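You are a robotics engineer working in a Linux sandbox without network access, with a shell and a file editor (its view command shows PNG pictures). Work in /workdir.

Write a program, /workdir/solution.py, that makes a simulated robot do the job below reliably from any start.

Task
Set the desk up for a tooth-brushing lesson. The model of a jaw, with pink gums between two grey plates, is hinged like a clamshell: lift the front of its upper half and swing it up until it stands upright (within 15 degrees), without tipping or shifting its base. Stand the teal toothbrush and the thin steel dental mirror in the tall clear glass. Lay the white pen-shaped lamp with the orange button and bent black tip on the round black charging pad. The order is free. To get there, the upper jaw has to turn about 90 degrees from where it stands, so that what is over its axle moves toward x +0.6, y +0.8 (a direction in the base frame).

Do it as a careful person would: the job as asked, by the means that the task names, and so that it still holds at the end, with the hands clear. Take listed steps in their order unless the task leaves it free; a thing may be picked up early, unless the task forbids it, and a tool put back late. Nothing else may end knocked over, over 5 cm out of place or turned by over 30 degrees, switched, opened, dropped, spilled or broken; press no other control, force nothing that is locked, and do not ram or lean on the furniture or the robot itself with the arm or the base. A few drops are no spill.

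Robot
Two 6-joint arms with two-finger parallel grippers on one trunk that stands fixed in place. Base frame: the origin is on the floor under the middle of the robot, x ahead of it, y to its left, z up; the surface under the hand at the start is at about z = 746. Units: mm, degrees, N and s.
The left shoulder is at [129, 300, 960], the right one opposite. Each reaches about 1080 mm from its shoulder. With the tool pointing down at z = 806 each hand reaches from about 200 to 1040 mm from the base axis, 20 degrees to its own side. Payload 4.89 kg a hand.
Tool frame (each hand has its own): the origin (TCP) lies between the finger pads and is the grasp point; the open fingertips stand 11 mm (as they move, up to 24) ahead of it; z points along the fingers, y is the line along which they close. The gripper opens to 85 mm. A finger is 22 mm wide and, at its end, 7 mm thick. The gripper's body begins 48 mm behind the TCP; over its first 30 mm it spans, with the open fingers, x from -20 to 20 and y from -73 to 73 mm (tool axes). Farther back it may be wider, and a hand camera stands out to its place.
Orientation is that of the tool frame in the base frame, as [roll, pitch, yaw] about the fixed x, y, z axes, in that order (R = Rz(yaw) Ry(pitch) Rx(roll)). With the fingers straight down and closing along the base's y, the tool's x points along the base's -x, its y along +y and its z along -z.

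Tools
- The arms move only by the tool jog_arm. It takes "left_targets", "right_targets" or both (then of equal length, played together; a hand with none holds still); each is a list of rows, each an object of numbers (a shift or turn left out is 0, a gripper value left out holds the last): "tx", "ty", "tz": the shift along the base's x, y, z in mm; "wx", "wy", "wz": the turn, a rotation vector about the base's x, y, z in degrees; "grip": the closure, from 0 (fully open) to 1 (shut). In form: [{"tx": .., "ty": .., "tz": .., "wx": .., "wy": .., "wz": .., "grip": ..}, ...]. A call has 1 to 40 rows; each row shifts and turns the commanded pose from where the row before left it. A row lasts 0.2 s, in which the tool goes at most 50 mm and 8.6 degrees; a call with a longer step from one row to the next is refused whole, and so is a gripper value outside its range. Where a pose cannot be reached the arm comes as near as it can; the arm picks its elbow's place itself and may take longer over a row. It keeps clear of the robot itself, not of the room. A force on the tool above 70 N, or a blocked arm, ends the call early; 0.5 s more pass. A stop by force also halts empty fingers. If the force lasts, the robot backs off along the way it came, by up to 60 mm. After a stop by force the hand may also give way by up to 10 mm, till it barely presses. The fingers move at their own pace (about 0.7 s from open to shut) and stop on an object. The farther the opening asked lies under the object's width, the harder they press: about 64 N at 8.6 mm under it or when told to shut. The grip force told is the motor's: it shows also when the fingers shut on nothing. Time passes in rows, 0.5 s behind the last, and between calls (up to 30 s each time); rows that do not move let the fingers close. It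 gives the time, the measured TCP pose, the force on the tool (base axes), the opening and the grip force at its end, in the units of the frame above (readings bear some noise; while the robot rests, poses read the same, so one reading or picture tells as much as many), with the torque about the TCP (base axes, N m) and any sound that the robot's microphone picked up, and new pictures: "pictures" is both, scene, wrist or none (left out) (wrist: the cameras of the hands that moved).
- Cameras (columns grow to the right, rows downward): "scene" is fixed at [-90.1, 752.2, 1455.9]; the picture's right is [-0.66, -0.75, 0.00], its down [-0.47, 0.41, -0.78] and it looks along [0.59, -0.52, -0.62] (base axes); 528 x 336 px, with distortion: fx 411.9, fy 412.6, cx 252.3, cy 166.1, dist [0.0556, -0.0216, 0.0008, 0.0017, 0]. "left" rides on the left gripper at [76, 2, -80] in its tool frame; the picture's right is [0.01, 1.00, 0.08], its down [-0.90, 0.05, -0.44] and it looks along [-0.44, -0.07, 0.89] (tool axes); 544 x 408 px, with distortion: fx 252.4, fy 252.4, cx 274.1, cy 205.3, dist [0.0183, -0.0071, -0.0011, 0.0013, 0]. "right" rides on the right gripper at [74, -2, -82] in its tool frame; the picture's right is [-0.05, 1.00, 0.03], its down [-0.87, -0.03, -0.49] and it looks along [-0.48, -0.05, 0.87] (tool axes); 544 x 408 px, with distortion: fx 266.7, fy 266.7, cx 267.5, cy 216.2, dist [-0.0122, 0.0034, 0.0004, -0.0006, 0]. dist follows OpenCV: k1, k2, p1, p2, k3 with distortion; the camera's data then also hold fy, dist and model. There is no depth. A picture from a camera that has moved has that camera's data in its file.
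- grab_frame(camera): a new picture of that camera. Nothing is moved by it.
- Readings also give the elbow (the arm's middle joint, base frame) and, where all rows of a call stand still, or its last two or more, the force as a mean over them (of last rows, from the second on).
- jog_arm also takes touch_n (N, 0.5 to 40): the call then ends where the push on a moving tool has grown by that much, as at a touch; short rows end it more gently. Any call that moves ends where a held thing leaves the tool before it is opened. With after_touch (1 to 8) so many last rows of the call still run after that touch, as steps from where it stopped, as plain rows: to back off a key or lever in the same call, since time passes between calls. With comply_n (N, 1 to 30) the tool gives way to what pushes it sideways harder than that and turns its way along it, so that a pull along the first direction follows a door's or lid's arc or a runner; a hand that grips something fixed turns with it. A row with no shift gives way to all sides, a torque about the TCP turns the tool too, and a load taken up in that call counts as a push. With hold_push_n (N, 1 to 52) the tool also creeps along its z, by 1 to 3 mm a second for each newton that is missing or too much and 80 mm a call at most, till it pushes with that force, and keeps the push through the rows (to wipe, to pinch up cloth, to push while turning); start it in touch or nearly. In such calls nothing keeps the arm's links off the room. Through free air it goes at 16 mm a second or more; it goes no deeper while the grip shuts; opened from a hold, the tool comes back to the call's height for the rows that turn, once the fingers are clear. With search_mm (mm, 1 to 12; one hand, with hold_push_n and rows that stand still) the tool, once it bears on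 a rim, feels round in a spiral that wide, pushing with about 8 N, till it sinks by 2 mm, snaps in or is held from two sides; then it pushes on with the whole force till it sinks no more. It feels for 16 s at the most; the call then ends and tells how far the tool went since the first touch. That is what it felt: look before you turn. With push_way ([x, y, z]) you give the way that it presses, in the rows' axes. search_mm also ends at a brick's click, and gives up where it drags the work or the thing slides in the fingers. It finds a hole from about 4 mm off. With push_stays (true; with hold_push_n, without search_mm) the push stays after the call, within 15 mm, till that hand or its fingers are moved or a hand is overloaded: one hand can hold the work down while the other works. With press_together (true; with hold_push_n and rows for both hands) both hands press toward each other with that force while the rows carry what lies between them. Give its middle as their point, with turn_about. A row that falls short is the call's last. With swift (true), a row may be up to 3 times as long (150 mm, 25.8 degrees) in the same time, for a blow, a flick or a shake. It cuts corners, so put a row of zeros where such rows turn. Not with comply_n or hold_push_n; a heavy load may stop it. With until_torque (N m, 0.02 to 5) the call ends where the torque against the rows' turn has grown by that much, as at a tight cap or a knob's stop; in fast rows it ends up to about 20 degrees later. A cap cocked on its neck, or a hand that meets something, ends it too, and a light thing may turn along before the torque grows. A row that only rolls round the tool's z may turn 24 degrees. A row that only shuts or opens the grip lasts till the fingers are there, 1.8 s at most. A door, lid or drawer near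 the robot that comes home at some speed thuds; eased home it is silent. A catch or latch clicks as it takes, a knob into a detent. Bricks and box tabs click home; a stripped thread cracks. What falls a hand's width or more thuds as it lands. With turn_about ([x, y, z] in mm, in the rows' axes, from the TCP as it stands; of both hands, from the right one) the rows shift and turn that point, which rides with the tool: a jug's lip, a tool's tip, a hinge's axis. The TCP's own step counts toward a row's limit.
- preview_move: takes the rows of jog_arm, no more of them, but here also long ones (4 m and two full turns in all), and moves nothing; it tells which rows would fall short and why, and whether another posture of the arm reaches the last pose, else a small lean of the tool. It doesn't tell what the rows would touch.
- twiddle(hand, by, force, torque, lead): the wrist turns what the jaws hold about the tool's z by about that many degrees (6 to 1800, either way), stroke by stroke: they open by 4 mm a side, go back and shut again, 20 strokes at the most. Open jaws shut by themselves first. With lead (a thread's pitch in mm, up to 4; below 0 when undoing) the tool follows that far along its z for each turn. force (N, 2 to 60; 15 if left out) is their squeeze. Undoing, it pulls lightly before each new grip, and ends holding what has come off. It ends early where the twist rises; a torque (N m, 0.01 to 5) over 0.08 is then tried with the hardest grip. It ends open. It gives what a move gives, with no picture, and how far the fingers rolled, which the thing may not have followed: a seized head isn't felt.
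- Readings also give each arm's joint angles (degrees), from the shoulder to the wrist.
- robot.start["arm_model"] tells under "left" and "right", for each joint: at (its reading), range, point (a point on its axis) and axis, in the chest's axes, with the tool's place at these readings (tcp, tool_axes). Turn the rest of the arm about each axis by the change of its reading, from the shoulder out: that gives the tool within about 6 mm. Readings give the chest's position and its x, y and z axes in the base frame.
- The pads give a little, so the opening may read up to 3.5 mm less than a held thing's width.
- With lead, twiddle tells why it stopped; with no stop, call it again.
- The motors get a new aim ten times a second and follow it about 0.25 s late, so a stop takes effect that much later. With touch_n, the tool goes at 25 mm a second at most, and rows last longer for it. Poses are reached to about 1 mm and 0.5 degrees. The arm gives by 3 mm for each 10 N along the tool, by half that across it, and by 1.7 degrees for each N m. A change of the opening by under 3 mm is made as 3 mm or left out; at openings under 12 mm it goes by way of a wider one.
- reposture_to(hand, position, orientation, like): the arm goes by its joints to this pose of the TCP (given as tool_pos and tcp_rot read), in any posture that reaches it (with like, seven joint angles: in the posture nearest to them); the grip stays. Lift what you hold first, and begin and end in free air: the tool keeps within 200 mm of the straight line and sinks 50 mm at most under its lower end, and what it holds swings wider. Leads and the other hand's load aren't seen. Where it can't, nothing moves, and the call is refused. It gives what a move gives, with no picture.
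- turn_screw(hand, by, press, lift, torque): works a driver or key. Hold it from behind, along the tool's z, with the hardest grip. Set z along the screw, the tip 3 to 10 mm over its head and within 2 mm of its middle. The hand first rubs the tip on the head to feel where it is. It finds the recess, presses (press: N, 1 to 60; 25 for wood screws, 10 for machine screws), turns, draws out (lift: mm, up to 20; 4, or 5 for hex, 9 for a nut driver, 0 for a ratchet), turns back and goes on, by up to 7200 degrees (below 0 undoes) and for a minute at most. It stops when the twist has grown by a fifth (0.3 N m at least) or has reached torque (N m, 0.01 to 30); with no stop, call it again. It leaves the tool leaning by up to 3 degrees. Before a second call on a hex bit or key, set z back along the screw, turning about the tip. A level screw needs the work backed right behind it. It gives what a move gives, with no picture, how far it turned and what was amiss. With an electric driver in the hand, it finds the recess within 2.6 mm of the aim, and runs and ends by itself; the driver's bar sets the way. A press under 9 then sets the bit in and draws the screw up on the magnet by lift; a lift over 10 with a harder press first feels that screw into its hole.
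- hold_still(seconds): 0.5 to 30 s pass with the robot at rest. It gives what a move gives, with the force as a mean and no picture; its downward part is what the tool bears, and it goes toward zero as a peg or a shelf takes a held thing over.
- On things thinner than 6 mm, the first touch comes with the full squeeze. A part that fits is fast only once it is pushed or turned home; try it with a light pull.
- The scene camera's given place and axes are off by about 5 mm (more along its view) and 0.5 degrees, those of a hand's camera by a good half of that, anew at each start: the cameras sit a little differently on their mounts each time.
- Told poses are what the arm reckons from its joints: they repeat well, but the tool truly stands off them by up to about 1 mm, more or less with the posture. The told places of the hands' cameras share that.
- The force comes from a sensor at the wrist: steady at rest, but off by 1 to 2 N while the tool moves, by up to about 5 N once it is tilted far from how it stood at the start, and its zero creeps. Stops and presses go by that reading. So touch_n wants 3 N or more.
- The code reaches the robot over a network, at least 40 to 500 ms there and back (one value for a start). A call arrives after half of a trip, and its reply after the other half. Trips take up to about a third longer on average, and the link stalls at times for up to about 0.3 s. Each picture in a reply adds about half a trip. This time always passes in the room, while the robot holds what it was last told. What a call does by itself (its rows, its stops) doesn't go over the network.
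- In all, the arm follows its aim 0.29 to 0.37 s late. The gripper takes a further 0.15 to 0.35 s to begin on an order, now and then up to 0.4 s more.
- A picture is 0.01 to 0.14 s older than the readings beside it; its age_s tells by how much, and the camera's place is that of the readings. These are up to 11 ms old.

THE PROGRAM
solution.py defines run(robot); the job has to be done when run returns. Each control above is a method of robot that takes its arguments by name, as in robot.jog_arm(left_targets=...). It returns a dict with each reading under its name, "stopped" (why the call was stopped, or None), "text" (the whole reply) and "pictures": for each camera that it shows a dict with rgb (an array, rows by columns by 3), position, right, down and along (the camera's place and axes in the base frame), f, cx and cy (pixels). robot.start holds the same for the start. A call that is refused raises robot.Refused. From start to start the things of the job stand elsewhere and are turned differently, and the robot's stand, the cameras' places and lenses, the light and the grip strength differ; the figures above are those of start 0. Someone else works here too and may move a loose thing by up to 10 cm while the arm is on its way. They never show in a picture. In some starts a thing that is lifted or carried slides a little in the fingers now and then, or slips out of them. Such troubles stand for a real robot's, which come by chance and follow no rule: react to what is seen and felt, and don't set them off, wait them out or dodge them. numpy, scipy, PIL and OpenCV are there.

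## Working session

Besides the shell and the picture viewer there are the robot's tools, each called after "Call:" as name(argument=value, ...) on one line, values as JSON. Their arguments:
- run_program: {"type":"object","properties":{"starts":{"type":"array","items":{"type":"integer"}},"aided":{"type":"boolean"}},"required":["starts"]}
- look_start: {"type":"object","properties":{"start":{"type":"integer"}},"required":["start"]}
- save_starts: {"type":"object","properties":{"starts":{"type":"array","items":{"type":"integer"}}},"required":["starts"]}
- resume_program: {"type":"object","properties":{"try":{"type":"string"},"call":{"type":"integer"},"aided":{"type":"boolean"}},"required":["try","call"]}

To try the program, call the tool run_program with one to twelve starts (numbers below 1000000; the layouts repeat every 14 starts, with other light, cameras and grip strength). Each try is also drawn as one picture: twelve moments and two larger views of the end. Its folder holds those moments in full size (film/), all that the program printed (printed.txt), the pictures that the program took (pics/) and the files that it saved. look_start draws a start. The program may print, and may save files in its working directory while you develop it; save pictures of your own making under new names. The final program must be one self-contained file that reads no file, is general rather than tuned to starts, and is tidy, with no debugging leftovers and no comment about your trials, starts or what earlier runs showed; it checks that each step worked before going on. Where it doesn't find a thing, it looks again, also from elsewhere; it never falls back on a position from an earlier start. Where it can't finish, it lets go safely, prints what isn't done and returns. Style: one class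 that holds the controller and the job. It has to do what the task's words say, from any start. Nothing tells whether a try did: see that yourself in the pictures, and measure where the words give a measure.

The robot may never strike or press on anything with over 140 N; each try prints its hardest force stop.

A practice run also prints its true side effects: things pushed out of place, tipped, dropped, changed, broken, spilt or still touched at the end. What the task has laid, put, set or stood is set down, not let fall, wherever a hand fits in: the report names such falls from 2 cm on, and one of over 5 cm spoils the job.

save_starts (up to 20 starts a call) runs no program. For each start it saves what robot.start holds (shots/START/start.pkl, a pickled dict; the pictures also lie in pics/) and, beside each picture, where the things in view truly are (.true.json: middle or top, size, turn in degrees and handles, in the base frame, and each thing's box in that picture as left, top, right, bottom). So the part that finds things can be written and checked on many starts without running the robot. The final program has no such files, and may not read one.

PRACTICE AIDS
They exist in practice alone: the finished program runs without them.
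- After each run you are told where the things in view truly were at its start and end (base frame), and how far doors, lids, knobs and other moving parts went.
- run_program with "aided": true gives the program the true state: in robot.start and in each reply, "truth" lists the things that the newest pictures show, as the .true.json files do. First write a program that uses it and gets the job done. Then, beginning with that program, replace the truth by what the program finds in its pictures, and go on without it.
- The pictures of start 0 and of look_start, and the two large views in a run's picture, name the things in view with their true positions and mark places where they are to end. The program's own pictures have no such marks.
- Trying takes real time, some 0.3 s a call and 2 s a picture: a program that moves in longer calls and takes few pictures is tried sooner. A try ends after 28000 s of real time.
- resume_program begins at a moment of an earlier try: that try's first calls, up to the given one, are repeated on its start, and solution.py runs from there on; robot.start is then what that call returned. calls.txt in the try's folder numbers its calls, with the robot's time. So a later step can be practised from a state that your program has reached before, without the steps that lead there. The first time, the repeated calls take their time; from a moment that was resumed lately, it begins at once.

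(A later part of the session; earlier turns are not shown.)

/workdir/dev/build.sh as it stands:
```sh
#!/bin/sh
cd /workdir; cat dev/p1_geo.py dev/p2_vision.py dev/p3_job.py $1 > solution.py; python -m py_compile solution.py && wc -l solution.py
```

```bash
cd /workdir/dev; cat p1_geo.py
```

```text
"""Sets the desk up for a tooth-brushing lesson.

The lamp is laid on its pad and the jaw is swung open by its upper plate. The mirror and the
toothbrush are picked up across the handle, handed over so that they are held by the head, and lowered into
the glass till they stand on its bottom. Lengths are in mm; poses are 4 x 4 matrices.
"""
from itertools import combinations, product
from types import SimpleNamespace as Record

import cv2
import numpy as np
from scipy import fft, ndimage, optimize
from scipy.spatial.transform import Rotation

HANDS = ("left", "right")
OTHER = {"left": "right", "right": "left"}
EX, EY, EZ = np.eye(3)
MOST_ROWS, REST = 40, {"tx": 0.0}

# The arms and grippers.
UPPER_ARM, FOREARM, WRIST_LINK, WRIST_OFFSET, TOOL_LENGTH = 425.0, 392.0, 100.0, 134.0, 242.0
FULL_OPENING, FINGERTIP, FINGER_HALF_WIDTH = 85.0, 24.0, 11.0
HANDOVER_OPENING, SIGHT_RANGE = 38.0, 1150.0
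TRUNK = (((-90, -560, 0), (150, 560, 800)), ((-90, -40, 0), (-10, 40, 2000)))

# A long thing's frame lies on its axis, with x toward its head or tip and z up as it lies.
# It is picked up at one of its grips (x) with the fingers leaning sideways by one of its leans,
# and taken from the other hand at one of its side grips or by the head. The best come first.
LONG_THINGS = {
    "lamp": Record(
        ends=(-65, 137), radius=12.0, axis_height=11.0, openings=(42, 34), widths=(19, 32),
        grips=(5, -8, 13, -20, -35, -50, 54), leans=(0, 8, 16, 24), side_grips=(5, 12, -10, -25, -38, -50, 55)),
    "toothbrush": Record(
        ends=(0, 180), radius=6.0, axis_height=5.5, openings=(28, 21), widths=(4, 18),
        grips=(80, 65, 95, 50, 35, 108, 20), leans=(0, 4, 8), side_grips=(80, 65, 95, 50, 105, 38, 26, 15),
        head_depth=24.0, head_rolls=(0, 180), foot_offset=8.0),
    "mirror": Record(
        ends=(0, 150), radius=3.5, axis_height=3.5, openings=(20, 14), widths=(1.5, 12),
        grips=(58, 72, 45, 86, 32, 18), leans=(0, 3), side_grips=(70, 80, 60, 90, 50, 98, 38, 26, 14),
        head_depth=14.0, head_rolls=(90, 270), foot_offset=10.0),
}
# The jaw's frame lies on its hinge, with y along the hinge and x away from the teeth.
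HINGE_HEIGHT, KNOB = 46.0, np.array([-76.0, 0.0, 30.0])
PLATE_FRONT, CLEAR_OF_PLATE = (-80.0, 0.0, 8.0), (-15.0, 0.0, 50.0)
PLATE_WIDTH, PLATE_OPENING, UPRIGHT = 59.0, 73.0, 90.0
FILLED_HEIGHT, LAMP_BALANCE = 190.0, 18.0
GLASS_HEIGHT, GLASS_FLOOR, GLASS_FOOT_RADIUS, GLASS_RIM_RADIUS = 140.0, 9.5, 26.0, 30.0
PAD_RADIUS, PAD_HEIGHT = 83.0, 11.5
TRAY_HALF, TRAY_FLOOR, TRAY_HEIGHT = np.array([59.5, 99.5]), 4.0, 14.0

# The desk's frame lies on its top under the pad's middle, with x toward the wall.
DESK_FRONT, USUAL_DESK_HEIGHT = -155.0, 750.0
WORK_AREA = ((-230, -130), (330, 860))
KEEP_OUT = {
    "desk": ((DESK_FRONT, -460, -300), (450, 850, 0)),
    "wall": ((440, -2000, -800), (900, 3000, 2000)),
    "side wall": ((-700, -900, -800), (900, -490, 2000)),
    "shelf": ((210, -500, 620), (450, 850, 1000)),
    "shelf brackets": ((290, -500, 450), (450, 850, 620)),
    "bath": ((-145, -370, 0), (145, -175, 215)),
    "desk lamp": ((50, -400, 0), (450, -160, 560)),
    "wax pot": ((232, 190, 0), (360, 295, 90)),
    "mixer": ((170, 355, 0), (390, 535, 130)),
    "steriliser": ((175, 565, 0), (390, 795, 115)),
    "counter": ((-190, 885, -800), (450, 3000, 165)),
    "microwave": ((-20, 900, 0), (450, 3000, 2000)),
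    "chair": ((-1500, 100, -800), (-680, 1500, 180)),
}


# ---------------------------------------------------------------- poses

def unit(v):
    return v / np.maximum(np.linalg.norm(v, axis=-1, keepdims=True), 1e-9)


def both_signs(*values):
    return sorted({sign * value for value in values for sign in (1, -1)}, key=abs)


def shift(x=0.0, y=0.0, z=0.0):
    pose = np.eye(4)
    pose[:3, 3] = x, y, z
    return pose


def turn(axis, degrees):
    pose = np.eye(4)
    pose[:3, :3] = cv2.Rodrigues(np.radians(degrees) * np.asarray(axis, float))[0]
    return pose


def frame(origin, z, x):
    """The pose at origin whose z axis is z and whose x axis is as near to x as can be."""
    z = unit(z)
    x = unit(x - z * (x @ z))
    pose = shift(*origin)
    pose[:3, :3] = np.column_stack([x, np.cross(z, x), z])
    return pose


def flat_pose(x, y, z, yaw):
    return shift(x, y, z) @ turn(EZ, yaw)


def yaw_of(pose):
    return np.degrees(np.arctan2(pose[1, 0], pose[0, 0]))


def inverse(pose):
    return np.linalg.inv(pose)


def carry(poses, points):
    """Points (n, 3) given in one or many frames, told in the frame outside."""
    return np.asarray(points, float) @ np.swapaxes(poses[..., :3, :3], -1, -2) \
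        + poses[..., None, :3, 3]


def steps_of(path):
    """The shifts and turns (rotation vectors, degrees) from each pose of a path to the next."""
    turns = path[1:, :3, :3] @ np.swapaxes(path[:-1, :3, :3], 1, 2)
    return np.diff(path[:, :3, 3], axis=0), Rotation.from_matrix(turns).as_rotvec(degrees=True)


def rows_of(path):
    return [dict(zip(("tx", "ty", "tz", "wx", "wy", "wz"), map(float, step))) for step in np.hstack(steps_of(path))]


def gap_between(start, goal):
    """How far two poses are apart, in mm and in degrees."""
    return [np.linalg.norm(step) for step in steps_of(np.array([start, goal]))]


def straight(start, goal, mm=25.0, degrees=5.0):
    """The shortest path between two poses, in steps no longer than those given."""
    (move,), (spin,) = steps_of(np.array([start, goal]))
    count = int(np.ceil(max(np.linalg.norm(move) / mm, np.linalg.norm(spin) / degrees, 1)))
    share = np.linspace(0, 1, count + 1)[:, None]
    path = np.tile(start, (count + 1, 1, 1))
    path[:, :3, :3] = Rotation.from_rotvec(share * spin, degrees=True).as_matrix() @ start[:3, :3]
    path[:, :3, 3] += share * move
    return path


# ---------------------------------------------------------------- arms and obstacles

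def posture(arm, poses):
    """Where the arm's joints lie for these tool poses, and whether it reaches them with ease."""
    pointing = poses[:, :3, 2]
    centre = poses[:, :3, 3] - TOOL_LENGTH * pointing
    away = centre - arm.base
    span = np.hypot(away[:, 0], away[:, 1])
    heading = np.arctan2(away[:, 1], away[:, 0]) \
        - np.arcsin(np.clip(arm.side * WRIST_OFFSET / span, -1, 1))
    ahead = np.column_stack([np.cos(heading), np.sin(heading), 0 * heading])
    across = np.cross(EZ, ahead)
    link = unit(np.cross(pointing, across))
    wrist = centre - WRIST_LINK * link
    out, up = np.sum((wrist - arm.base) * ahead, axis=1), wrist[:, 2] - arm.base[2]
    stretch = np.hypot(out, up)
    cosine = (UPPER_ARM ** 2 + stretch ** 2 - FOREARM ** 2) / (2 * UPPER_ARM * stretch)
    rise = (np.arctan2(up, out) + np.arccos(np.clip(cosine, -1, 1)))[:, None]
    elbow = arm.base + UPPER_ARM * (np.cos(rise) * ahead + np.sin(rise) * EZ)
    roll = np.degrees(np.arctan2(np.sum(link * poses[:, :3, 1], axis=1),
                                 -np.sum(link * poses[:, :3, 0], axis=1)))
    reached = (stretch < UPPER_ARM + FOREARM - 7) & (out > 170) & (np.abs(roll) < 168) \
        & (np.abs(np.sum(pointing * across, axis=1)) < 0.93)
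    return Record(centre=centre, wrist=wrist, elbow=elbow, link=link, roll=roll,
                  inward=arm.side * across, stretch=stretch, reached=reached)


def sweep(arm, start, goal, mm, degrees):
    """A straight path on which the wrist rolls the way round that its joint allows."""
    ends = np.array([start, goal])
    rolls = posture(arm, ends).roll
    count = 1
    while True:
        share = np.linspace(0, 1, count + 1)
        path = start + share[:, None, None] * (goal - start)
        pointing = path[:, :3, 2] = unit(path[:, :3, 2])
        link = posture(arm, path).link
        roll = np.radians(rolls[0] + share * (rolls[1] - rolls[0]))[:, None]
        path[:, :3, 0] = np.cross(link, pointing) * np.sin(roll) - link * np.cos(roll)
        path[:, :3, 1] = np.cross(pointing, path[:, :3, 0])
        moves, spins = (np.linalg.norm(step, axis=1).max() for step in steps_of(path))
        excess = max(moves / mm, spins / degrees, abs(rolls[1] - rolls[0]) / count / 90)
        if excess <= 1 or count > 200:
            return path
        count = int(np.ceil(count * excess))


def gripper_balls(opening):
    """Balls (x, y, z, radius) that cover the gripper and its camera, in the tool frame."""
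    half = opening / 2
    tip = FINGERTIP - 13 * (opening / FULL_OPENING) ** 3
    finger = [(x, half + 3.5, tip - back, 4) for x in (-8, 0, 8) for back in (4, 10)]
    finger += [(x, half + 7, tip - back, 8) for x in (-5, 5) for back in (22, 33)]
    finger += [(0, half + 16, tip - 50, 18), (0, half / 2 + 36, -45, 19), (0, half / 6 + 52, -65, 18)]
    body = [(0, 0, -60, 28), (0, 0, -95, 43), (0, 0, -135, 42), (0, 0, -175, 43), (0, 0, -215, 46),
            (0, 0, -262, 52), (88, 0, -98, 24), (58, 0, -108, 16), (-42, 0, -104, 27)]
    return np.array(finger + [(x, -y, z, r) for x, y, z, r in finger] + body, float)


def rod_balls(name, pose):
    """Balls that cover a long thing at the given pose."""
    thing = LONG_THINGS[name]
    along = np.linspace(thing.ends[0] + thing.radius, thing.ends[1] - thing.radius, 14)
    return np.column_stack([carry(pose, np.outer(along, EX)), np.full(len(along), thing.radius)])


def arm_balls(arm, poses, tool_balls):
    """The middles (poses, n, 3) and radii (n) of balls that cover the arm with its tool."""
    joints = posture(arm, poses)
    forearm_end = joints.wrist - WRIST_OFFSET * joints.inward
    upper_middle, upper_end = (p + 138 * joints.inward for p in ((arm.base + joints.elbow) / 2, joints.elbow))
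    links = [(joints.centre, joints.wrist - 20 * joints.link, 4, 52),
             (joints.wrist, forearm_end - 15 * joints.inward, 4, 54),
             (forearm_end, joints.elbow, 8, 56),
             (joints.elbow, upper_end + 20 * joints.inward, 3, 75),
             (upper_end, upper_middle, 4, 64)]
    middles = [carry(poses, tool_balls[:, :3])] + [np.linspace(a, b, n, axis=1) for a, b, n, _ in links]
    radii = [tool_balls[:, 3]] + [np.full(n, radius) for _, _, n, radius in links]
    return np.concatenate(middles, axis=1), np.concatenate(radii)


def least_gaps(one, other):
    """For each pose, the least distance between two sets of balls (middles, radii)."""
    spans = np.linalg.norm(one[0][:, :, None] - other[0][:, None], axis=-1)
    return (spans - one[1][:, None] - other[1]).min(axis=(1, 2))


def block(pose, low, high, rounding=0.0):
    """An obstacle: a box in the given frame, widened all round in x and y by rounding."""
    low, high = np.array(low, float), np.array(high, float)
    return Record(to_local=inverse(pose @ shift(*(low + high) / 2)), half=(high - low) / 2,
                  rounding=rounding)


def blocks_of(name, pose, jaw_angle, in_glass):
    """The obstacles that a thing makes. in_glass tells the side to which each rod in the glass leans."""
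    if name == "glass":
        return [block(pose, (0, 0, 0), (0, 0, GLASS_HEIGHT), GLASS_RIM_RADIUS)] + [
            block(shift(*12 * side) @ pose, (0, 0, GLASS_HEIGHT), (0, 0, GLASS_FLOOR + LONG_THINGS[rod].ends[1]), 34)
            for rod, side in in_glass.items()]
    if name == "jaw":
        upper = pose @ turn(EY, jaw_angle)
        return [block(pose, (-93, -43, -HINGE_HEIGHT), (9, 43, -36)), block(pose, (-86, -37, -36), (9, 37, 4)),
                block(upper, (-86, -37, -22), (-28, 37, 4)), block(upper, (-93, -30, 4), (9, 30, 11)),
                block(upper @ shift(*KNOB), (0, 0, -20), (0, 0, 4), 10.5)]
    if name == "pad":
        return [block(pose, (0, 0, 0), (0, 0, PAD_HEIGHT), PAD_RADIUS + 2)]
    if name == "tray":
        walls = (((-1, -1), (-1, 1)), ((1, -1), (1, 1)), ((-1, -1), (1, -1)), ((-1, 1), (1, 1)))
        return [block(pose, (*TRAY_HALF * low, 0), (*TRAY_HALF * high, TRAY_HEIGHT), 0.7) for low, high in walls]
    thing = LONG_THINGS[name]
    return [block(pose, (thing.ends[0] + 4, 0, -thing.radius), (thing.ends[1] - 4, 0, thing.radius + 3), thing.radius)]


def distance_to(obstacle, points):
    outside = np.abs(carry(obstacle.to_local, points)) - obstacle.half
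    sideways = np.hypot(np.maximum(outside[..., 0], 0), np.maximum(outside[..., 1], 0))
    return np.hypot(np.maximum(sideways - obstacle.rounding, 0), np.maximum(outside[..., 2], 0))
```

```bash
cd /workdir/dev; cat p2_vision.py
```

```text
# ---------------------------------------------------------------- outlines
# An outline is rows of: point (3), tangent (3), bulge, kind (2), side. Seen from above, the thing
# lies left of the tangent. A bulge moves the point sideways as seen, onto the silhouette of a round
# body. Some edges show only on the side near the camera (side 1) or only on the far side (-1).

# Kinds of edge: the tint is higher or lower inside than outside, there is any edge, or there is none.
HIGHER, LOWER, ANY, NONE = (0.3, 0.7), (0.3, -0.7), (1.0, 0.0), (-1.0, 0.0)


def line(start, end, count, kind, bulge=0.0, side=0):
    start, end = np.array(start, float), np.array(end, float)
    return np.column_stack([np.linspace(start, end, count), np.tile(unit(end - start), (count, 1)),
                            np.broadcast_to(bulge, count), np.tile((*kind, side), (count, 1))])


def tube(start, end, radii, count, kind):
    radii = np.linspace(*np.broadcast_to(radii, 2), count)
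    return np.vstack([line(start, end, count, kind, radii), line(end, start, count, kind, radii[::-1])])


def ring(middle, radii, count, kind, bulge=0.0, side=0, degrees=(0, 360)):
    angle = np.radians(np.linspace(*degrees, 2 * count + 1)[1::2])
    outward = np.column_stack([np.cos(angle), np.sin(angle), 0 * angle])
    return np.column_stack([middle + radii * outward, unit(radii * np.cross(EZ, outward)),
                            np.tile((bulge, *kind, side), (count, 1))])


def plate(x_range, half_width, z, spacing, kind, bulge=0.0, side=0):
    corners = np.array([(x, y * half_width, z) for x, y in zip(np.repeat(x_range, 2), (1, -1, -1, 1))])
    return np.vstack([line(corner + 3 * unit(run), corner + run - 3 * unit(run),
                           int(np.linalg.norm(run) / spacing), kind, bulge, side)
                      for corner, run in zip(corners, np.roll(corners, -1, axis=0) - corners)])


def butt(x, half_width, count, kind, bulge):
    """The end of a long thing: its rear end, or with a half width below 0 its front end."""
    return line((x, half_width, 0), (x, -half_width, 0), count, kind, bulge)


def appearance(level, tint, enough, *parts):
    """How a thing looks: the height of its main outline in its own frame, the weights of log red,
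    green and blue that set it off, the agreement at which it counts as seen, and its outline."""
    outline = np.vstack(parts)
    middle = (outline[:, :3].min(axis=0) + outline[:, :3].max(axis=0)) / 2
    return Record(level=level, tint=tint, enough=enough, outline=outline, middle=middle)


ROUND_THINGS = ("glass", "pad")
UPPER_RIM = ((0, 26, 8), (-89, 26, 8), (-89, -26, 8), (0, -26, 8))
LOWER_JAW = (plate((-90.6, 7), 40.7, -39.6, 6, HIGHER, 2, side=1),
             ring((-31.5, 0, -32), (52, 35, 0), 36, LOWER, side=1, degrees=(95, 265)))
BRUSH_HANDLE = (tube((5, 0, 0), (115, 0, 0), 6, 22, HIGHER), butt(2, 3, 7, HIGHER, 2),
                tube((124, 0, -3), (150, 0, -3), 2.7, 9, HIGHER), tube((-14, 0, 0), (-4, 0, 0), 6, 3, NONE))
LAMP_BUTTON, LAMP_TIP = ring((35, 0, 12.4), 6.7, 12, LOWER), tube((70, 0, 0), (112, 0, 0), 3.8, 9, LOWER)
LOOKS = {
    "desk": appearance(0, (0, 0.5, 0), 0, line((DESK_FRONT, 800, 0), (DESK_FRONT, -400, 0), 120, HIGHER)),
    "pad": appearance(PAD_HEIGHT, (-1.2, 0, 0.7), 0.5, ring(10 * EZ, PAD_RADIUS, 90, HIGHER)),
    "tray": appearance(13, (0, 0, 0), 0.45, plate((-59, 59), 99, 13, 6, ANY)),
    "jaw": appearance(
        8.6, (-0.8, 0, 1), 0.45,
        plate((-90.8, 6.6), 27.5, 8.6, 5, HIGHER, 1.8), ring(KNOB, 8.5, 30, ANY, 2), *LOWER_JAW),
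    "upper jaw": appearance(
        8.6, (-0.8, 0, 1), 0.15, tube(KNOB - 2 * EZ, KNOB + 2 * EZ, 10.3, 3, ANY),
        *(tube(start, end, 3.5, 16, HIGHER) for start, end in zip(UPPER_RIM, UPPER_RIM[1:]))),
    "lower jaw": appearance(-39.6, (-0.8, 0, 1), 0.5, *LOWER_JAW),
    "glass": appearance(
        GLASS_HEIGHT, (-1.6, 0, 1.6), 0.36,
        tube((0, 0, 6), (0, 0, 134), (GLASS_FOOT_RADIUS, GLASS_RIM_RADIUS), 16, HIGHER),
        ring(GLASS_HEIGHT * EZ, GLASS_RIM_RADIUS, 60, HIGHER, side=-1),
        ring(EZ, GLASS_FOOT_RADIUS, 24, HIGHER, side=1)),
    "lamp": appearance(
        0, (-0.2, 0, 0.7), 0.5,
        tube((-57, 0, 1), (57, 0, 1), 12.3, 20, HIGHER), butt(-60, 6, 6, HIGHER, 5), butt(60, -6, 6, HIGHER, 5),
        LAMP_BUTTON, LAMP_TIP),
    "held lamp": appearance(
        0, (-0.2, 0, 0.7), 0.3,
        tube((-57, 0, 0), (57, 0, 0), 11.8, 20, ANY), butt(-60, 6, 6, ANY, 5), butt(60, -6, 6, ANY, 5), LAMP_TIP,
        *(line((x, 0, -6), (x, 0, 6), 6, ANY) for x in (-65, 65))),
    "lamp's top": appearance(0, (-0.2, 0, 0.7), 0, LAMP_BUTTON, tube((123, -4, 0), (132, -14, 0), 3.9, 4, LOWER)),
    "toothbrush": appearance(0, (-0.6, 0.6, 0), 0.45, *BRUSH_HANDLE, plate((157, 178), 4.8, 9, 3.5, ANY)),
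    "held toothbrush": appearance(
        0, (-0.6, 0.6, 0), 0.3, *BRUSH_HANDLE, line((0, 0, -3), (0, 0, 3), 7, ANY),
        line((179, 0, -4), (179, 0, 8), 6, ANY), butt(179, -4, 5, ANY, 0)),
    "mirror": appearance(
        0, (0, 0.3, 0.3), 0.42,
        tube((2, 0, 0), (106, 0, 0), 3.3, 22, HIGHER), butt(1, 2, 5, HIGHER, 1),
        tube((110, 0, 0), (127, 0, 0), 1.5, 4, HIGHER), ring((140, 0, -1), 10.2, 28, ANY),
        *(tube((x, 0, 0), (x + 12, 0, 0), 3.3, 3, NONE) for x in (-17, 134, 155))),
    "held mirror": appearance(
        0, (0, 0, 0), 0.2,
        tube((2, 0, 0), (106, 0, 0), 3.4, 22, ANY), butt(0, 2, 5, ANY, 0), line((0, 0, -2), (0, 0, 2), 5, ANY),
        tube((110, 0, 0), (127, 0, 0), 1.5, 6, ANY), ring((140, 0, -1), 10.3, 20, ANY),
        tube((-16, 0, 0), (-4, 0, 0), 3.4, 4, NONE)),
    "standing mirror": appearance(
        0, (0, 0, 0), 0.3,
        tube((80, 0, 0), (106, 0, 0), 3.3, 7, ANY), tube((110, 0, 0), (127, 0, 0), 1.5, 6, ANY),
        ring((140, 0, 0), 9, 30, ANY, 1.5)),
    "standing toothbrush": appearance(
        0, (-0.6, 0.6, 0), 0.4,
        tube((60, 0, 0), (115, 0, 0), 6, 10, HIGHER), tube((124, 0, -3), (150, 0, -3), 2.7, 12, HIGHER)),
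}


# ---------------------------------------------------------------- pictures

def camera_pose(picture):
    pose = shift(*picture["position"])
    pose[:3, :3] = np.column_stack([picture["right"], picture["down"], picture["along"]])
    return pose


def make_view(camera, picture, correction, robot_balls):
    """A picture made ready for use: undistorted, in log colours, with the robot masked out."""
    lens = np.array([[picture["f"], 0, picture["cx"]], [0, picture.get("fy", picture["f"]), picture["cy"]],
                     [0, 0, 1]])
    rgb = np.asarray(picture["rgb"], np.float32)
    maps = cv2.initUndistortRectifyMap(lens, np.array(picture.get("dist", np.zeros(5)), float), None, lens,
                                       rgb.shape[1::-1], cv2.CV_32FC1)
    rgb = cv2.remap(rgb, *maps, cv2.INTER_CUBIC, borderMode=cv2.BORDER_REPLICATE)
    told = camera_pose(picture)
    view = Record(camera=camera, lens=lens, told=told, pose=told @ correction, fields={},
                  colour=np.log(np.maximum(rgb, 0) + 10), clear=np.zeros(rgb.shape[:2], np.float32))
    view.clear[3:-3, 3:-3] = 1
    rim = ring(np.zeros(3), 1, 12, ANY)[:, :3]
    for *middle, radius in robot_balls:
        disc = carry(frame(middle, middle - view.pose[:3, 3], view.pose[:3, 0]), radius * rim)
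        pixels = project(view, disc)
        if pixels.min() > -3000 and np.linalg.norm(middle - view.pose[:3, 3]) > radius + 20:
            cv2.fillConvexPoly(view.clear, pixels.astype(np.int32), 0)
    return view


def project(view, points):
    local = (points - view.pose[:3, 3]) @ (view.pose[:3, :3] @ view.lens.T)
    return np.where(local[..., 2:] > 15, local[..., :2] / np.maximum(local[..., 2:], 15), -1e4)


def on_level(pose, lens, pixels, height):
    """Where the rays through these pixels meet a level plane."""
    rays = np.column_stack([pixels, np.ones(len(pixels))]) @ inverse(lens).T @ pose[:3, :3].T
    return pose[:3, 3] + rays * (height - pose[2, 3]) / rays[:, 2:]


def sample(image, pixels):
    return cv2.remap(image, pixels.astype(np.float32), None, cv2.INTER_LINEAR)


def edge_field(colour, tint):
    """Per pixel: the edge's direction, doubled, and the tint's slope, each at most 1 long."""
    smooth = cv2.GaussianBlur(colour, (0, 0), 0.7)
    dx, dy = cv2.Sobel(smooth, -1, 1, 0, scale=1 / 8), cv2.Sobel(smooth, -1, 0, 1, scale=1 / 8)
    xx, yy, xy = (dx * dx).mean(axis=2), (dy * dy).mean(axis=2), (dx * dy).mean(axis=2)
    edge = np.dstack([xx - yy, 2 * xy]) / (xx + yy + 0.04 ** 2)[..., None]
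    slope = np.dstack([dx @ np.float32(tint), dy @ np.float32(tint)])
    return np.dstack([edge, slope / np.sqrt(np.sum(slope ** 2, axis=2, keepdims=True) + 0.04 ** 2)])


def edge_weights(inward, outline):
    """What an edge field is multiplied with to tell how well it agrees with an outline."""
    x, y, plain, signed = inward[..., 0], inward[..., 1], outline[:, 7], outline[:, 8]
    return np.stack([plain * (x * x - y * y), plain * 2 * x * y, signed * x, signed * y], axis=-1)


def agreement(views, name, poses, blur=0.0):
    """For each pose, how well the pictures show the thing's outline there: 0 not at all, 1 fully."""
    if len(poses) > 1500:
        return np.concatenate([agreement(views, name, half, blur) for half in np.array_split(poses, 2)])
    look = LOOKS[name]
    bulge, side = look.outline[:, 6], look.outline[:, 9]
    points = carry(poses, look.outline[:, :3])
    tangents = look.outline[:, 3:6] @ np.swapaxes(poses[:, :3, :3], 1, 2)
    total = most = 0
    for view in views:
        if (look.tint, blur) not in view.fields:
            field = edge_field(view.colour, look.tint) * view.clear[..., None]
            view.fields[look.tint, blur] = cv2.GaussianBlur(field, (0, 0), blur) if blur else field
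        sight = points - view.pose[:3, 3]
        across = np.cross(sight, tangents)
        span = np.linalg.norm(across, axis=2)
        edge = points + across * (bulge / np.sqrt(np.maximum(span ** 2 - bulge ** 2, 1)))[..., None]
        share = span / np.linalg.norm(sight, axis=2) * (side * across[..., 2] <= 0)
        pixels = project(view, edge)
        inward = unit(project(view, edge + tangents) - pixels)[..., ::-1] * (1, -1)
        found = sample(view.fields[look.tint, blur], pixels) * edge_weights(inward, look.outline)
        total = total + np.sum(share * found.sum(axis=2), axis=1)
        most = most + np.sum(share * (0.4 + 0.6 * sample(view.clear, pixels)), axis=1)
    return total / (most + 1)


def displaced(pose, changes, pivot):
    """The pose after each of the changes (shift, rotation vector in degrees) in the pivot's frame."""
    moves = np.tile(np.eye(4), (len(changes), 1, 1))
    moves[:, :3, :3] = Rotation.from_rotvec(changes[:, 3:], degrees=True).as_matrix()
    moves[:, :3, 3] = changes[:, :3]
    return pivot @ moves @ inverse(pivot) @ pose


def fit(views, name, pose, reach, step, pivot=None):
    """The pose within reach (x, y, z and three turns, in the pivot's frame) that suits the pictures best."""
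    if pivot is None:
        pivot = pose @ shift(*LOOKS[name].middle)
    reach = np.array(reach, float)
    step = np.where(reach > 0, step, 0.0)
    grid = np.array(list(product(*[np.arange(-(r // s), r // s + 1) * s if r else [0.0]
                                   for r, s in zip(reach, step)])))
    nudges = np.array(list(product(*[(0, -s, s) if s else [0.0] for s in step])))

    def scores(changes, blur):
        too_far = np.any(np.abs(changes) > reach + step, axis=1)
        return agreement(views, name, displaced(pose, changes, pivot), blur) - too_far

    coarse, results = scores(grid, 1.5), []
    for _ in range(3):
        change = grid[np.argmax(coarse)]
        coarse[np.all(np.abs(grid - change) <= 1.5 * step, axis=1)] = -1
        for size in (0.6, 0.6, 0.4, 0.4, 0.25, 0.15, 0.1):
            fine = scores(change + size * nudges, 0.0)
            change = change + size * nudges[np.argmax(fine)]
        results.append((fine.max(), change))
    score, change = max(results, key=lambda result: result[0])
    return Record(pose=displaced(pose, change[None], pivot)[0], score=score)


def level_grid(origin, low, high, pitch):
    """Points (rows along y, columns along x) that cover a rectangle of a frame's xy plane."""
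    x, y = np.meshgrid(np.arange(low[0], high[0], pitch), np.arange(low[1], high[1], pitch))
    return np.dstack([x, y, 0 * x]) @ origin[:3, :3].T + origin[:3, 3]


def peaks_of(scores, width, count):
    """The (row, column) of the highest local maxima."""
    peaks = np.argwhere(scores == ndimage.maximum_filter(scores, width))
    return peaks[np.argsort(-scores[tuple(peaks.T)])[:count]]


def search_upright(views, name, origin, low, high, count):
    """The likeliest poses of a tall round thing that stands in a rectangle of the origin's xy plane."""
    grid = level_grid(origin, low, high, 5.0)
    poses = np.tile(np.eye(4), grid.shape[:2] + (1, 1))
    poses[..., :3, 3] = grid
    scores = agreement(views, name, poses.reshape(-1, 4, 4), 1.5).reshape(grid.shape[:2])
    return poses[tuple(peaks_of(scores, 5, count).T)]


def search_flat(views, name, origin, low, high, pitch, yaws, count):
    """The likeliest poses of a flat thing whose frame lies in a rectangle of the origin's xy plane."""
    look = LOOKS[name]
    grid = level_grid(origin @ shift(z=look.level), low, high, pitch)
    field = seen = 0
    for view in views:
        pixels = project(view, grid)
        clear = cv2.erode(sample(view.clear, pixels), np.ones((5, 5)))[..., None]
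        field, seen = field + clear * edge_field(sample(view.colour, pixels), look.tint), seen + clear
    field = cv2.GaussianBlur(field / (seen + 0.5), (0, 0), 0.8)
    middle = look.middle * (1, 1, 0)
    inward = np.cross(EZ, look.outline[:, 3:6])
    points = look.outline[:, :3] - middle - look.outline[:, 6:7] * inward
    border = int(np.abs(points[:, :2]).max() / pitch)
    size = [fft.next_fast_len(length + border, True) for length in field.shape[:2]]
    spectrum = fft.rfft2(np.moveaxis(field, 2, 0), size)
    best, best_yaw = np.full((2,) + field.shape[:2], -np.inf)
    for yaw in yaws:
        spin = turn(EZ, yaw)
        x, y = np.rint(carry(spin, points)[:, :2] / pitch).astype(int).T
        kernel = np.zeros(size + [4], np.float32)
        np.add.at(kernel, (-y, -x), edge_weights(carry(spin, inward), look.outline))
        match = fft.irfft2(np.sum(spectrum * fft.rfft2(np.moveaxis(kernel, 2, 0)), axis=0), size)
        match = match[:best.shape[0], :best.shape[1]]
        best_yaw[match > best] = yaw
        best = np.maximum(best, match)
    return np.array([flat_pose(*grid[row, column] - look.level * EZ, yaw_of(origin) + best_yaw[row, column])
                     @ shift(*-middle) for row, column in peaks_of(best, int(14 / pitch), count)])


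def settle(views, name, pose):
    """The best fit for a resting thing that is within a few mm of the given pose."""
    return fit(views, name, pose, (6, 4, 3, 0, 0, 0 if name in ROUND_THINGS else 3), (2, 2, 3, 0, 0, 1))


def find(views, name, origin, low, high, vacant):
    """The fits, best first, for a thing that rests in a vacant place of a rectangle of the origin's xy plane."""
    def best(poses, blur, count):
        scores = agreement(views, name, poses, blur) * vacant(name, poses)
        return [settle(views, name, pose) for pose in poses[np.argsort(-scores)[:count]]]

    if name == "glass":
        guesses = search_upright(views, name, origin, low, high, 4)
    else:
        guesses = search_flat(views, name, origin, low, high, 2.0, [0] if name == "pad" else range(0, 360, 2), 40)
    found = best(guesses, 1.5, 4)
    if name not in ROUND_THINGS:
        half_turn = flat_pose(2 * LOOKS[name].middle[0], 0, 0, 180)
        slides = np.array([way @ shift(along) for way in (np.eye(4), half_turn) for along in range(-100, 101, 2)])
        found = [best(first.pose @ slides, 0.0, 1)[0] for first in found]
    return sorted(found, key=lambda result: -result.score)


def lamp_roll(views, pose):
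    """By how many degrees the lamp has rolled from lying with its button up."""
    return max((0, 90, 180, 270),
               key=lambda roll: fit(views, "lamp's top", pose @ turn(EX, roll), (2, 2, 2, 0, 0, 0), 1.0).score)


def find_capsules(views, desk):
    """The middles of the small purple things that lie about on the desk."""
    grid = level_grid(desk @ shift(z=7), *WORK_AREA, 3.0)
    purple = seen = 0
    for view in views:
        pixels = project(view, grid)
        red, green, blue = np.moveaxis(sample(view.colour, pixels), 2, 0)
        clear = sample(view.clear, pixels)
        purple, seen = purple + clear * (blue > green + 0.05) * (red > green + 0.1), seen + clear
    labels, count = ndimage.label(ndimage.binary_opening(purple > 0.4 * seen + 0.1))
    return [grid[labels == label].mean(axis=0) for label in range(1, count + 1)]


def wood_grain(view, grid):
    """The view's fine texture on a grid of the desk's top, and where it shows bare wood."""
    pixels = project(view, grid)
    colour, clear = sample(view.colour, pixels), sample(view.clear, pixels) > 0.99
    soft = cv2.GaussianBlur(colour, (0, 0), 1.5)
    hue = soft[..., :2] - soft[..., 1:]
    usual = np.median(hue[clear], axis=0) if clear.any() else 0
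    grey = colour.mean(axis=2)
    grain = cv2.GaussianBlur(grey, (0, 0), 0.8) - cv2.GaussianBlur(grey, (0, 0), 3.5)
    return np.clip(grain, -0.06, 0.06), clear & (np.linalg.norm(hue - usual, axis=2) < 0.13)


def grain_matches(first, second, slack):
    """Patches of wood seen in two views: where each lies in both, and how firmly in each direction."""
    (one, one_bare), (two, two_bare) = first, second
    half = 16
    bare = cv2.blur((one_bare & two_bare).astype(np.float32), (2 * half + 6,) * 2) > 0.97
    edge = half + slack
    for row, column in product(range(edge, one.shape[0] - edge, 20), range(edge, one.shape[1] - edge, 20)):
        if not bare[row, column]:
            continue
        match = cv2.matchTemplate(two[row - edge:row + edge + 1, column - edge:column + edge + 1],
                                  one[row - half:row + half + 1, column - half:column + half + 1],
                                  cv2.TM_CCOEFF_NORMED)
        y, x = np.unravel_index(np.argmax(match), match.shape)
        if match[y, x] < 0.6 or not (0 < x < 2 * slack and 0 < y < 2 * slack):
            continue
        near = match[y - 1:y + 2, x - 1:x + 2].astype(float)
        twist = (near[0, 2] + near[2, 0] - near[0, 0] - near[2, 2]) / 4
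        curve = np.array([[near[1] @ (-1, 2, -1), twist], [twist, near[:, 1] @ (-1, 2, -1)]])
        if np.linalg.eigvalsh(curve)[0] > 0.004:
            offset = np.linalg.solve(curve, [near[1] @ (-0.5, 0, 0.5), near[:, 1] @ (-0.5, 0, 0.5)])
            yield (column, row), offset + (column + x - slack, row + y - slack), np.linalg.cholesky(curve)


def calibrate(views, desk):
    """Finds the desk's height and how the hand cameras truly sit, by making the grain of all views agree."""
    def corrections(values):
        return dict(zip(HANDS, displaced(np.eye(4), values[1:].reshape(2, 6), np.eye(4))))

    def misfit(values):
        fixes, errors = corrections(values), []
        for pair, pixels, firmness in pairs:
            one, two = (on_level(view.told @ fixes[view.camera], view.lens, seen, desk[2, 3] + values[0])
                        for view, seen in zip(pair, pixels))
            errors.append(np.einsum("ni,nij->nj", (one - two) @ desk[:3, :2], firmness).ravel())
        return np.concatenate(errors + [0.3 * values / ([20] + 2 * [3, 3, 4, 0.3, 0.3, 0.3])])

    values, low, pitch = np.zeros(13), np.array([DESK_FRONT - 15, -170]), 1.25
    for slack, tolerance in ((14, 0.5), (4, 0.15)):
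        top = shift(z=values[0]) @ desk
        grid = level_grid(top, low, (330, 840), pitch)
        grains, pairs = [wood_grain(view, grid) for view in views], []
        for i, k in combinations(range(len(views)), 2):
            matches = list(grain_matches(grains[i], grains[k], slack))
            if matches:
                *cells, firmness = map(np.array, zip(*matches))
                pixels = [project(view, carry(top, np.pad(low + pitch * cell, ((0, 0), (0, 1)))))
                          for view, cell in zip((views[i], views[k]), cells)]
                pairs.append(((views[i], views[k]), pixels, firmness))
        for loss in ("soft_l1", "cauchy"):
            values = optimize.least_squares(misfit, values, loss=loss, f_scale=tolerance).x
        for view in views:
            view.pose = view.told @ corrections(values)[view.camera]
    return Record(desk=shift(z=values[0]) @ desk, corrections=corrections(values),
                  support=np.sum(np.abs(misfit(values)) < 0.3) // 2)


def desk_frame(views, pad):
    """The desk's frame, from the middle of the charging pad and the desk's front edge."""
    facing = flat_pose(*pad, np.degrees(np.arctan2(pad[1], pad[0])))
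    edge = fit(views, "desk", facing, (8, 0, 0, 0, 0, 65), (4, 0, 0, 0, 0, 1), pivot=facing)
    return flat_pose(*pad, yaw_of(edge.pose))


def find_pad(views, height):
    """The best fit for the charging pad in any one view, on a top of about the given height."""
    return max((fit([view], "pad", guess, (6, 6, 12, 0, 0, 0), (3, 3, 6, 0, 0, 0)) for view in views
                for guess in search_flat([view], "pad", shift(z=height), (150, -1100), (1250, 1100), 3.0, [0], 2)),
               key=lambda found: found.score)
```

```bash
cd /workdir; dev/build.sh dev/tail_drop.py; cat dev/rep.sh; cat dev/f.sh
```

```text
1551 solution.py
#!/bin/sh
# brief report of a batch
for d in $(ls -d /workdir/runs/$1_* | sort -t t -k3 -n); do echo "== $(basename $d) $(grep END $d/dev.txt) previews $(grep -c preview $d/dev.txt)"; grep -E '!!|MOVED|Traceback|sound|heard|out of reach|passed its limit|blocked|left the|leaves' $d/dev.txt | cut -c1-${2:-190} | uniq -c | head -${3:-12}; done
f () 
{ 
    sed -e 's/stopped in row \([0-9]*\) ([a-z]* hand): the force on the tool changed.*/touch r\1/' -e 's/; the commanded pose is now the measured one//' -e 's/ gf=[0-9.]*//' -e 's/ | .*//' | grep -v ' ended ' | cut -c1-200
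}
```

Call:
run_program(starts=[42,45], aided=true)

```text
start 42: the program ran to its end; ended at 578 s after 325 calls; force stops 0; side effects: none; picture: runs/012_start42/film.png
truly, at the start (base frame, mm): upper jaw middle [460.0, 198.0, 793.0], turned to -0.0 degrees (shut 0.0, open 95.0); toothbrush middle [406.0, 385.0, 753.0], turned 156.0 degrees; tall glass middle [639.0, 174.0, 816.0], turned 39.0 degrees; mouth mirror middle [433.0, 570.0, 753.0], turned 96.0 degrees; curing light middle [611.0, 65.0, 757.0], turned -3.0 degrees; charging pad top [539.0, -119.0, 757.0], turned -84.0 degrees; cement capsule middle [524.0, 394.0, 753.0], turned 159.0 degrees; sterilising start button middle [730.0, 497.0, 853.0], slid to -0.0 (shut 0.0, open 2.0); mixing time dial middle [693.0, 383.0, 815.0], turned to -50.0 degrees (shut -50.0, open 50.0); cement capsule middle [585.0, 471.0, 753.0], turned 147.0 degrees; microwave time dial middle [477.0, 851.0, 1062.0], turned to 0.0 degrees (shut 0.0, open 330.0); instrument tray middle [406.0, 581.0, 753.0], turned -162.0 degrees; cement capsule middle [597.0, 366.0, 753.0], turned -168.0 degrees; cement capsule middle [569.0, 297.0, 753.0], turned -168.0 degrees
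truly, at the end (base frame, mm): upper jaw middle [492.0, 240.0, 842.0], turned to 89.4 degrees (shut 0.0, open 95.0); toothbrush middle [634.0, 165.0, 845.0], turned -62.0 degrees; tall glass middle [639.0, 174.0, 816.0], turned 39.0 degrees; mouth mirror middle [627.0, 182.0, 830.0], turned 130.0 degrees; curing light middle [534.0, -134.0, 768.0], turned -92.0 degrees; charging pad top [539.0, -119.0, 757.0], turned -85.0 degrees; microwave time dial middle [477.0, 851.0, 1062.0], turned to 0.0 degrees (shut 0.0, open 330.0); bath lid middle [568.0, -388.0, 941.0], turned -84.0 degrees; ultrasonic bath middle [568.0, -388.0, 836.0], turned -84.0 degrees; instrument tray middle [408.0, 582.0, 753.0], turned -161.0 degrees; ultrasonic bath timer knob middle [475.0, -431.0, 778.0], turned to 0.0 degrees (shut 0.0, open 270.0); sterilising start button middle [730.0, 497.0, 853.0], slid to -0.0 (shut 0.0, open 2.0); curing light button middle [538.0, -133.0, 781.0], slid to -0.0 (shut 0.0, open 2.0); cement capsule middle [585.0, 471.0, 753.0], turned 147.0 degrees
truly, parts that move: upper jaw turns from 0 (shut) to 95 (open) degrees: -0 at the start, -0 to 89.5 on the way, 89.4 at the end; sterilising start button slides from 0 (shut) to 2 (open) mm: -0 at the start, -0 to -0 on the way, -0 at the end; mixing time dial turns from -50 (shut) to 50 (open) degrees: -50 at the start, -50 to -50 on the way, -50 at the end; microwave time dial turns from 0 (shut) to 330 (open) degrees: 0 at the start, 0 to 0 on the way, 0 at the end; sterilising box drawer slides from 0 (shut) to 125 (open) mm: 0 at the start, 0 to 0 on the way, 0 at the end; mixer start button slides from 0 (shut) to 2 (open) mm: -0 at the start, -0 to -0 on the way, -0 at the end; capsule mixer hood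 turns from 0 (shut) to 85 (open) degrees: -0 at the start, -0 to -0 on the way, -0 at the end; curing light button slides from 0 (shut) to 2 (open) mm: -0 at the start, -0 to -0 on the way, -0 at the end

start 45: the program ran to its end; ended at 2132 s after 1127 calls; force stops 0; side effects: curing light on the floor; curing light was dropped, not set down; picture: runs/012_start45/film.png
truly, at the start (base frame, mm): upper jaw middle [483.0, 150.0, 793.0], turned to -0.0 degrees (shut 0.0, open 95.0); toothbrush middle [492.0, 310.0, 752.0], turned 136.0 degrees; tall glass middle [510.0, 44.0, 815.0], turned -129.0 degrees; mouth mirror middle [508.0, 515.0, 752.0], turned -102.0 degrees; curing light middle [383.0, -26.0, 756.0], turned -85.0 degrees; charging pad top [513.0, -185.0, 756.0], turned -94.0 degrees; sterilising start button middle [799.0, 393.0, 853.0], slid to -0.0 (shut 0.0, open 2.0); microwave start button middle [613.0, 760.0, 954.0], slid to -0.0 (shut 0.0, open 2.0); curing light button middle [387.0, -24.0, 769.0], slid to -0.0 (shut 0.0, open 2.0); mixing time dial middle [744.0, 287.0, 815.0], turned to -50.0 degrees (shut -50.0, open 50.0); cement capsule middle [626.0, 349.0, 752.0], turned -176.0 degrees; cement capsule middle [566.0, 337.0, 752.0], turned -116.0 degrees; charging pad middle [513.0, -185.0, 751.0], turned -94.0 degrees; instrument tray middle [498.0, 530.0, 752.0], turned 170.0 degrees; capsule mixer hood middle [831.0, 236.0, 859.0], turned to -0.0 degrees (shut 0.0, open 85.0); cement capsule middle [610.0, 263.0, 752.0], turned -139.0 degrees
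truly, at the end (base frame, mm): upper jaw middle [534.0, 157.0, 841.0], turned to 89.9 degrees (shut 0.0, open 95.0); toothbrush middle [521.0, 46.0, 844.0], turned -117.0 degrees; tall glass middle [510.0, 44.0, 815.0], turned -129.0 degrees; mouth mirror middle [503.0, 38.0, 827.0], turned 165.0 degrees; curing light middle [178.0, 223.0, 6.0], turned 155.0 degrees; charging pad top [513.0, -185.0, 756.0], turned -94.0 degrees; bath lid middle [498.0, -455.0, 940.0], turned -94.0 degrees; microwave start button middle [613.0, 760.0, 954.0], slid to -0.0 (shut 0.0, open 2.0); ultrasonic bath middle [498.0, -455.0, 835.0], turned -94.0 degrees; instrument tray middle [498.0, 530.0, 752.0], turned 170.0 degrees; charging pad middle [513.0, -185.0, 751.0], turned -94.0 degrees; ultrasonic bath timer knob middle [400.0, -482.0, 777.0], turned to 0.0 degrees (shut 0.0, open 270.0)
truly, parts that move: upper jaw turns from 0 (shut) to 95 (open) degrees: -0 at the start, -0 to 89.9 on the way, 89.9 at the end; sterilising start button slides from 0 (shut) to 2 (open) mm: -0 at the start, -0 to -0 on the way, -0 at the end; microwave start button slides from 0 (shut) to 2 (open) mm: -0 at the start, -0 to -0 on the way, -0 at the end; curing light button slides from 0 (shut) to 2 (open) mm: -0 at the start, -0 to -0 on the way, -0 at the end; mixing time dial turns from -50 (shut) to 50 (open) degrees: -50 at the start, -50 to -50 on the way, -50 at the end; capsule mixer hood turns from 0 (shut) to 85 (open) degrees: -0 at the start, -0 to -0 on the way, -0 at the end; sterilising box drawer slides from 0 (shut) to 125 (open) mm: 0 at the start, 0 to 0 on the way, 0 at the end; mixer start button slides from 0 (shut) to 2 (open) mm: -0 at the start, -0 to -0 on the way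, -0 at the end
Not done: laying the lamp on its pad
Not done: leaving the lamp on its pad
```

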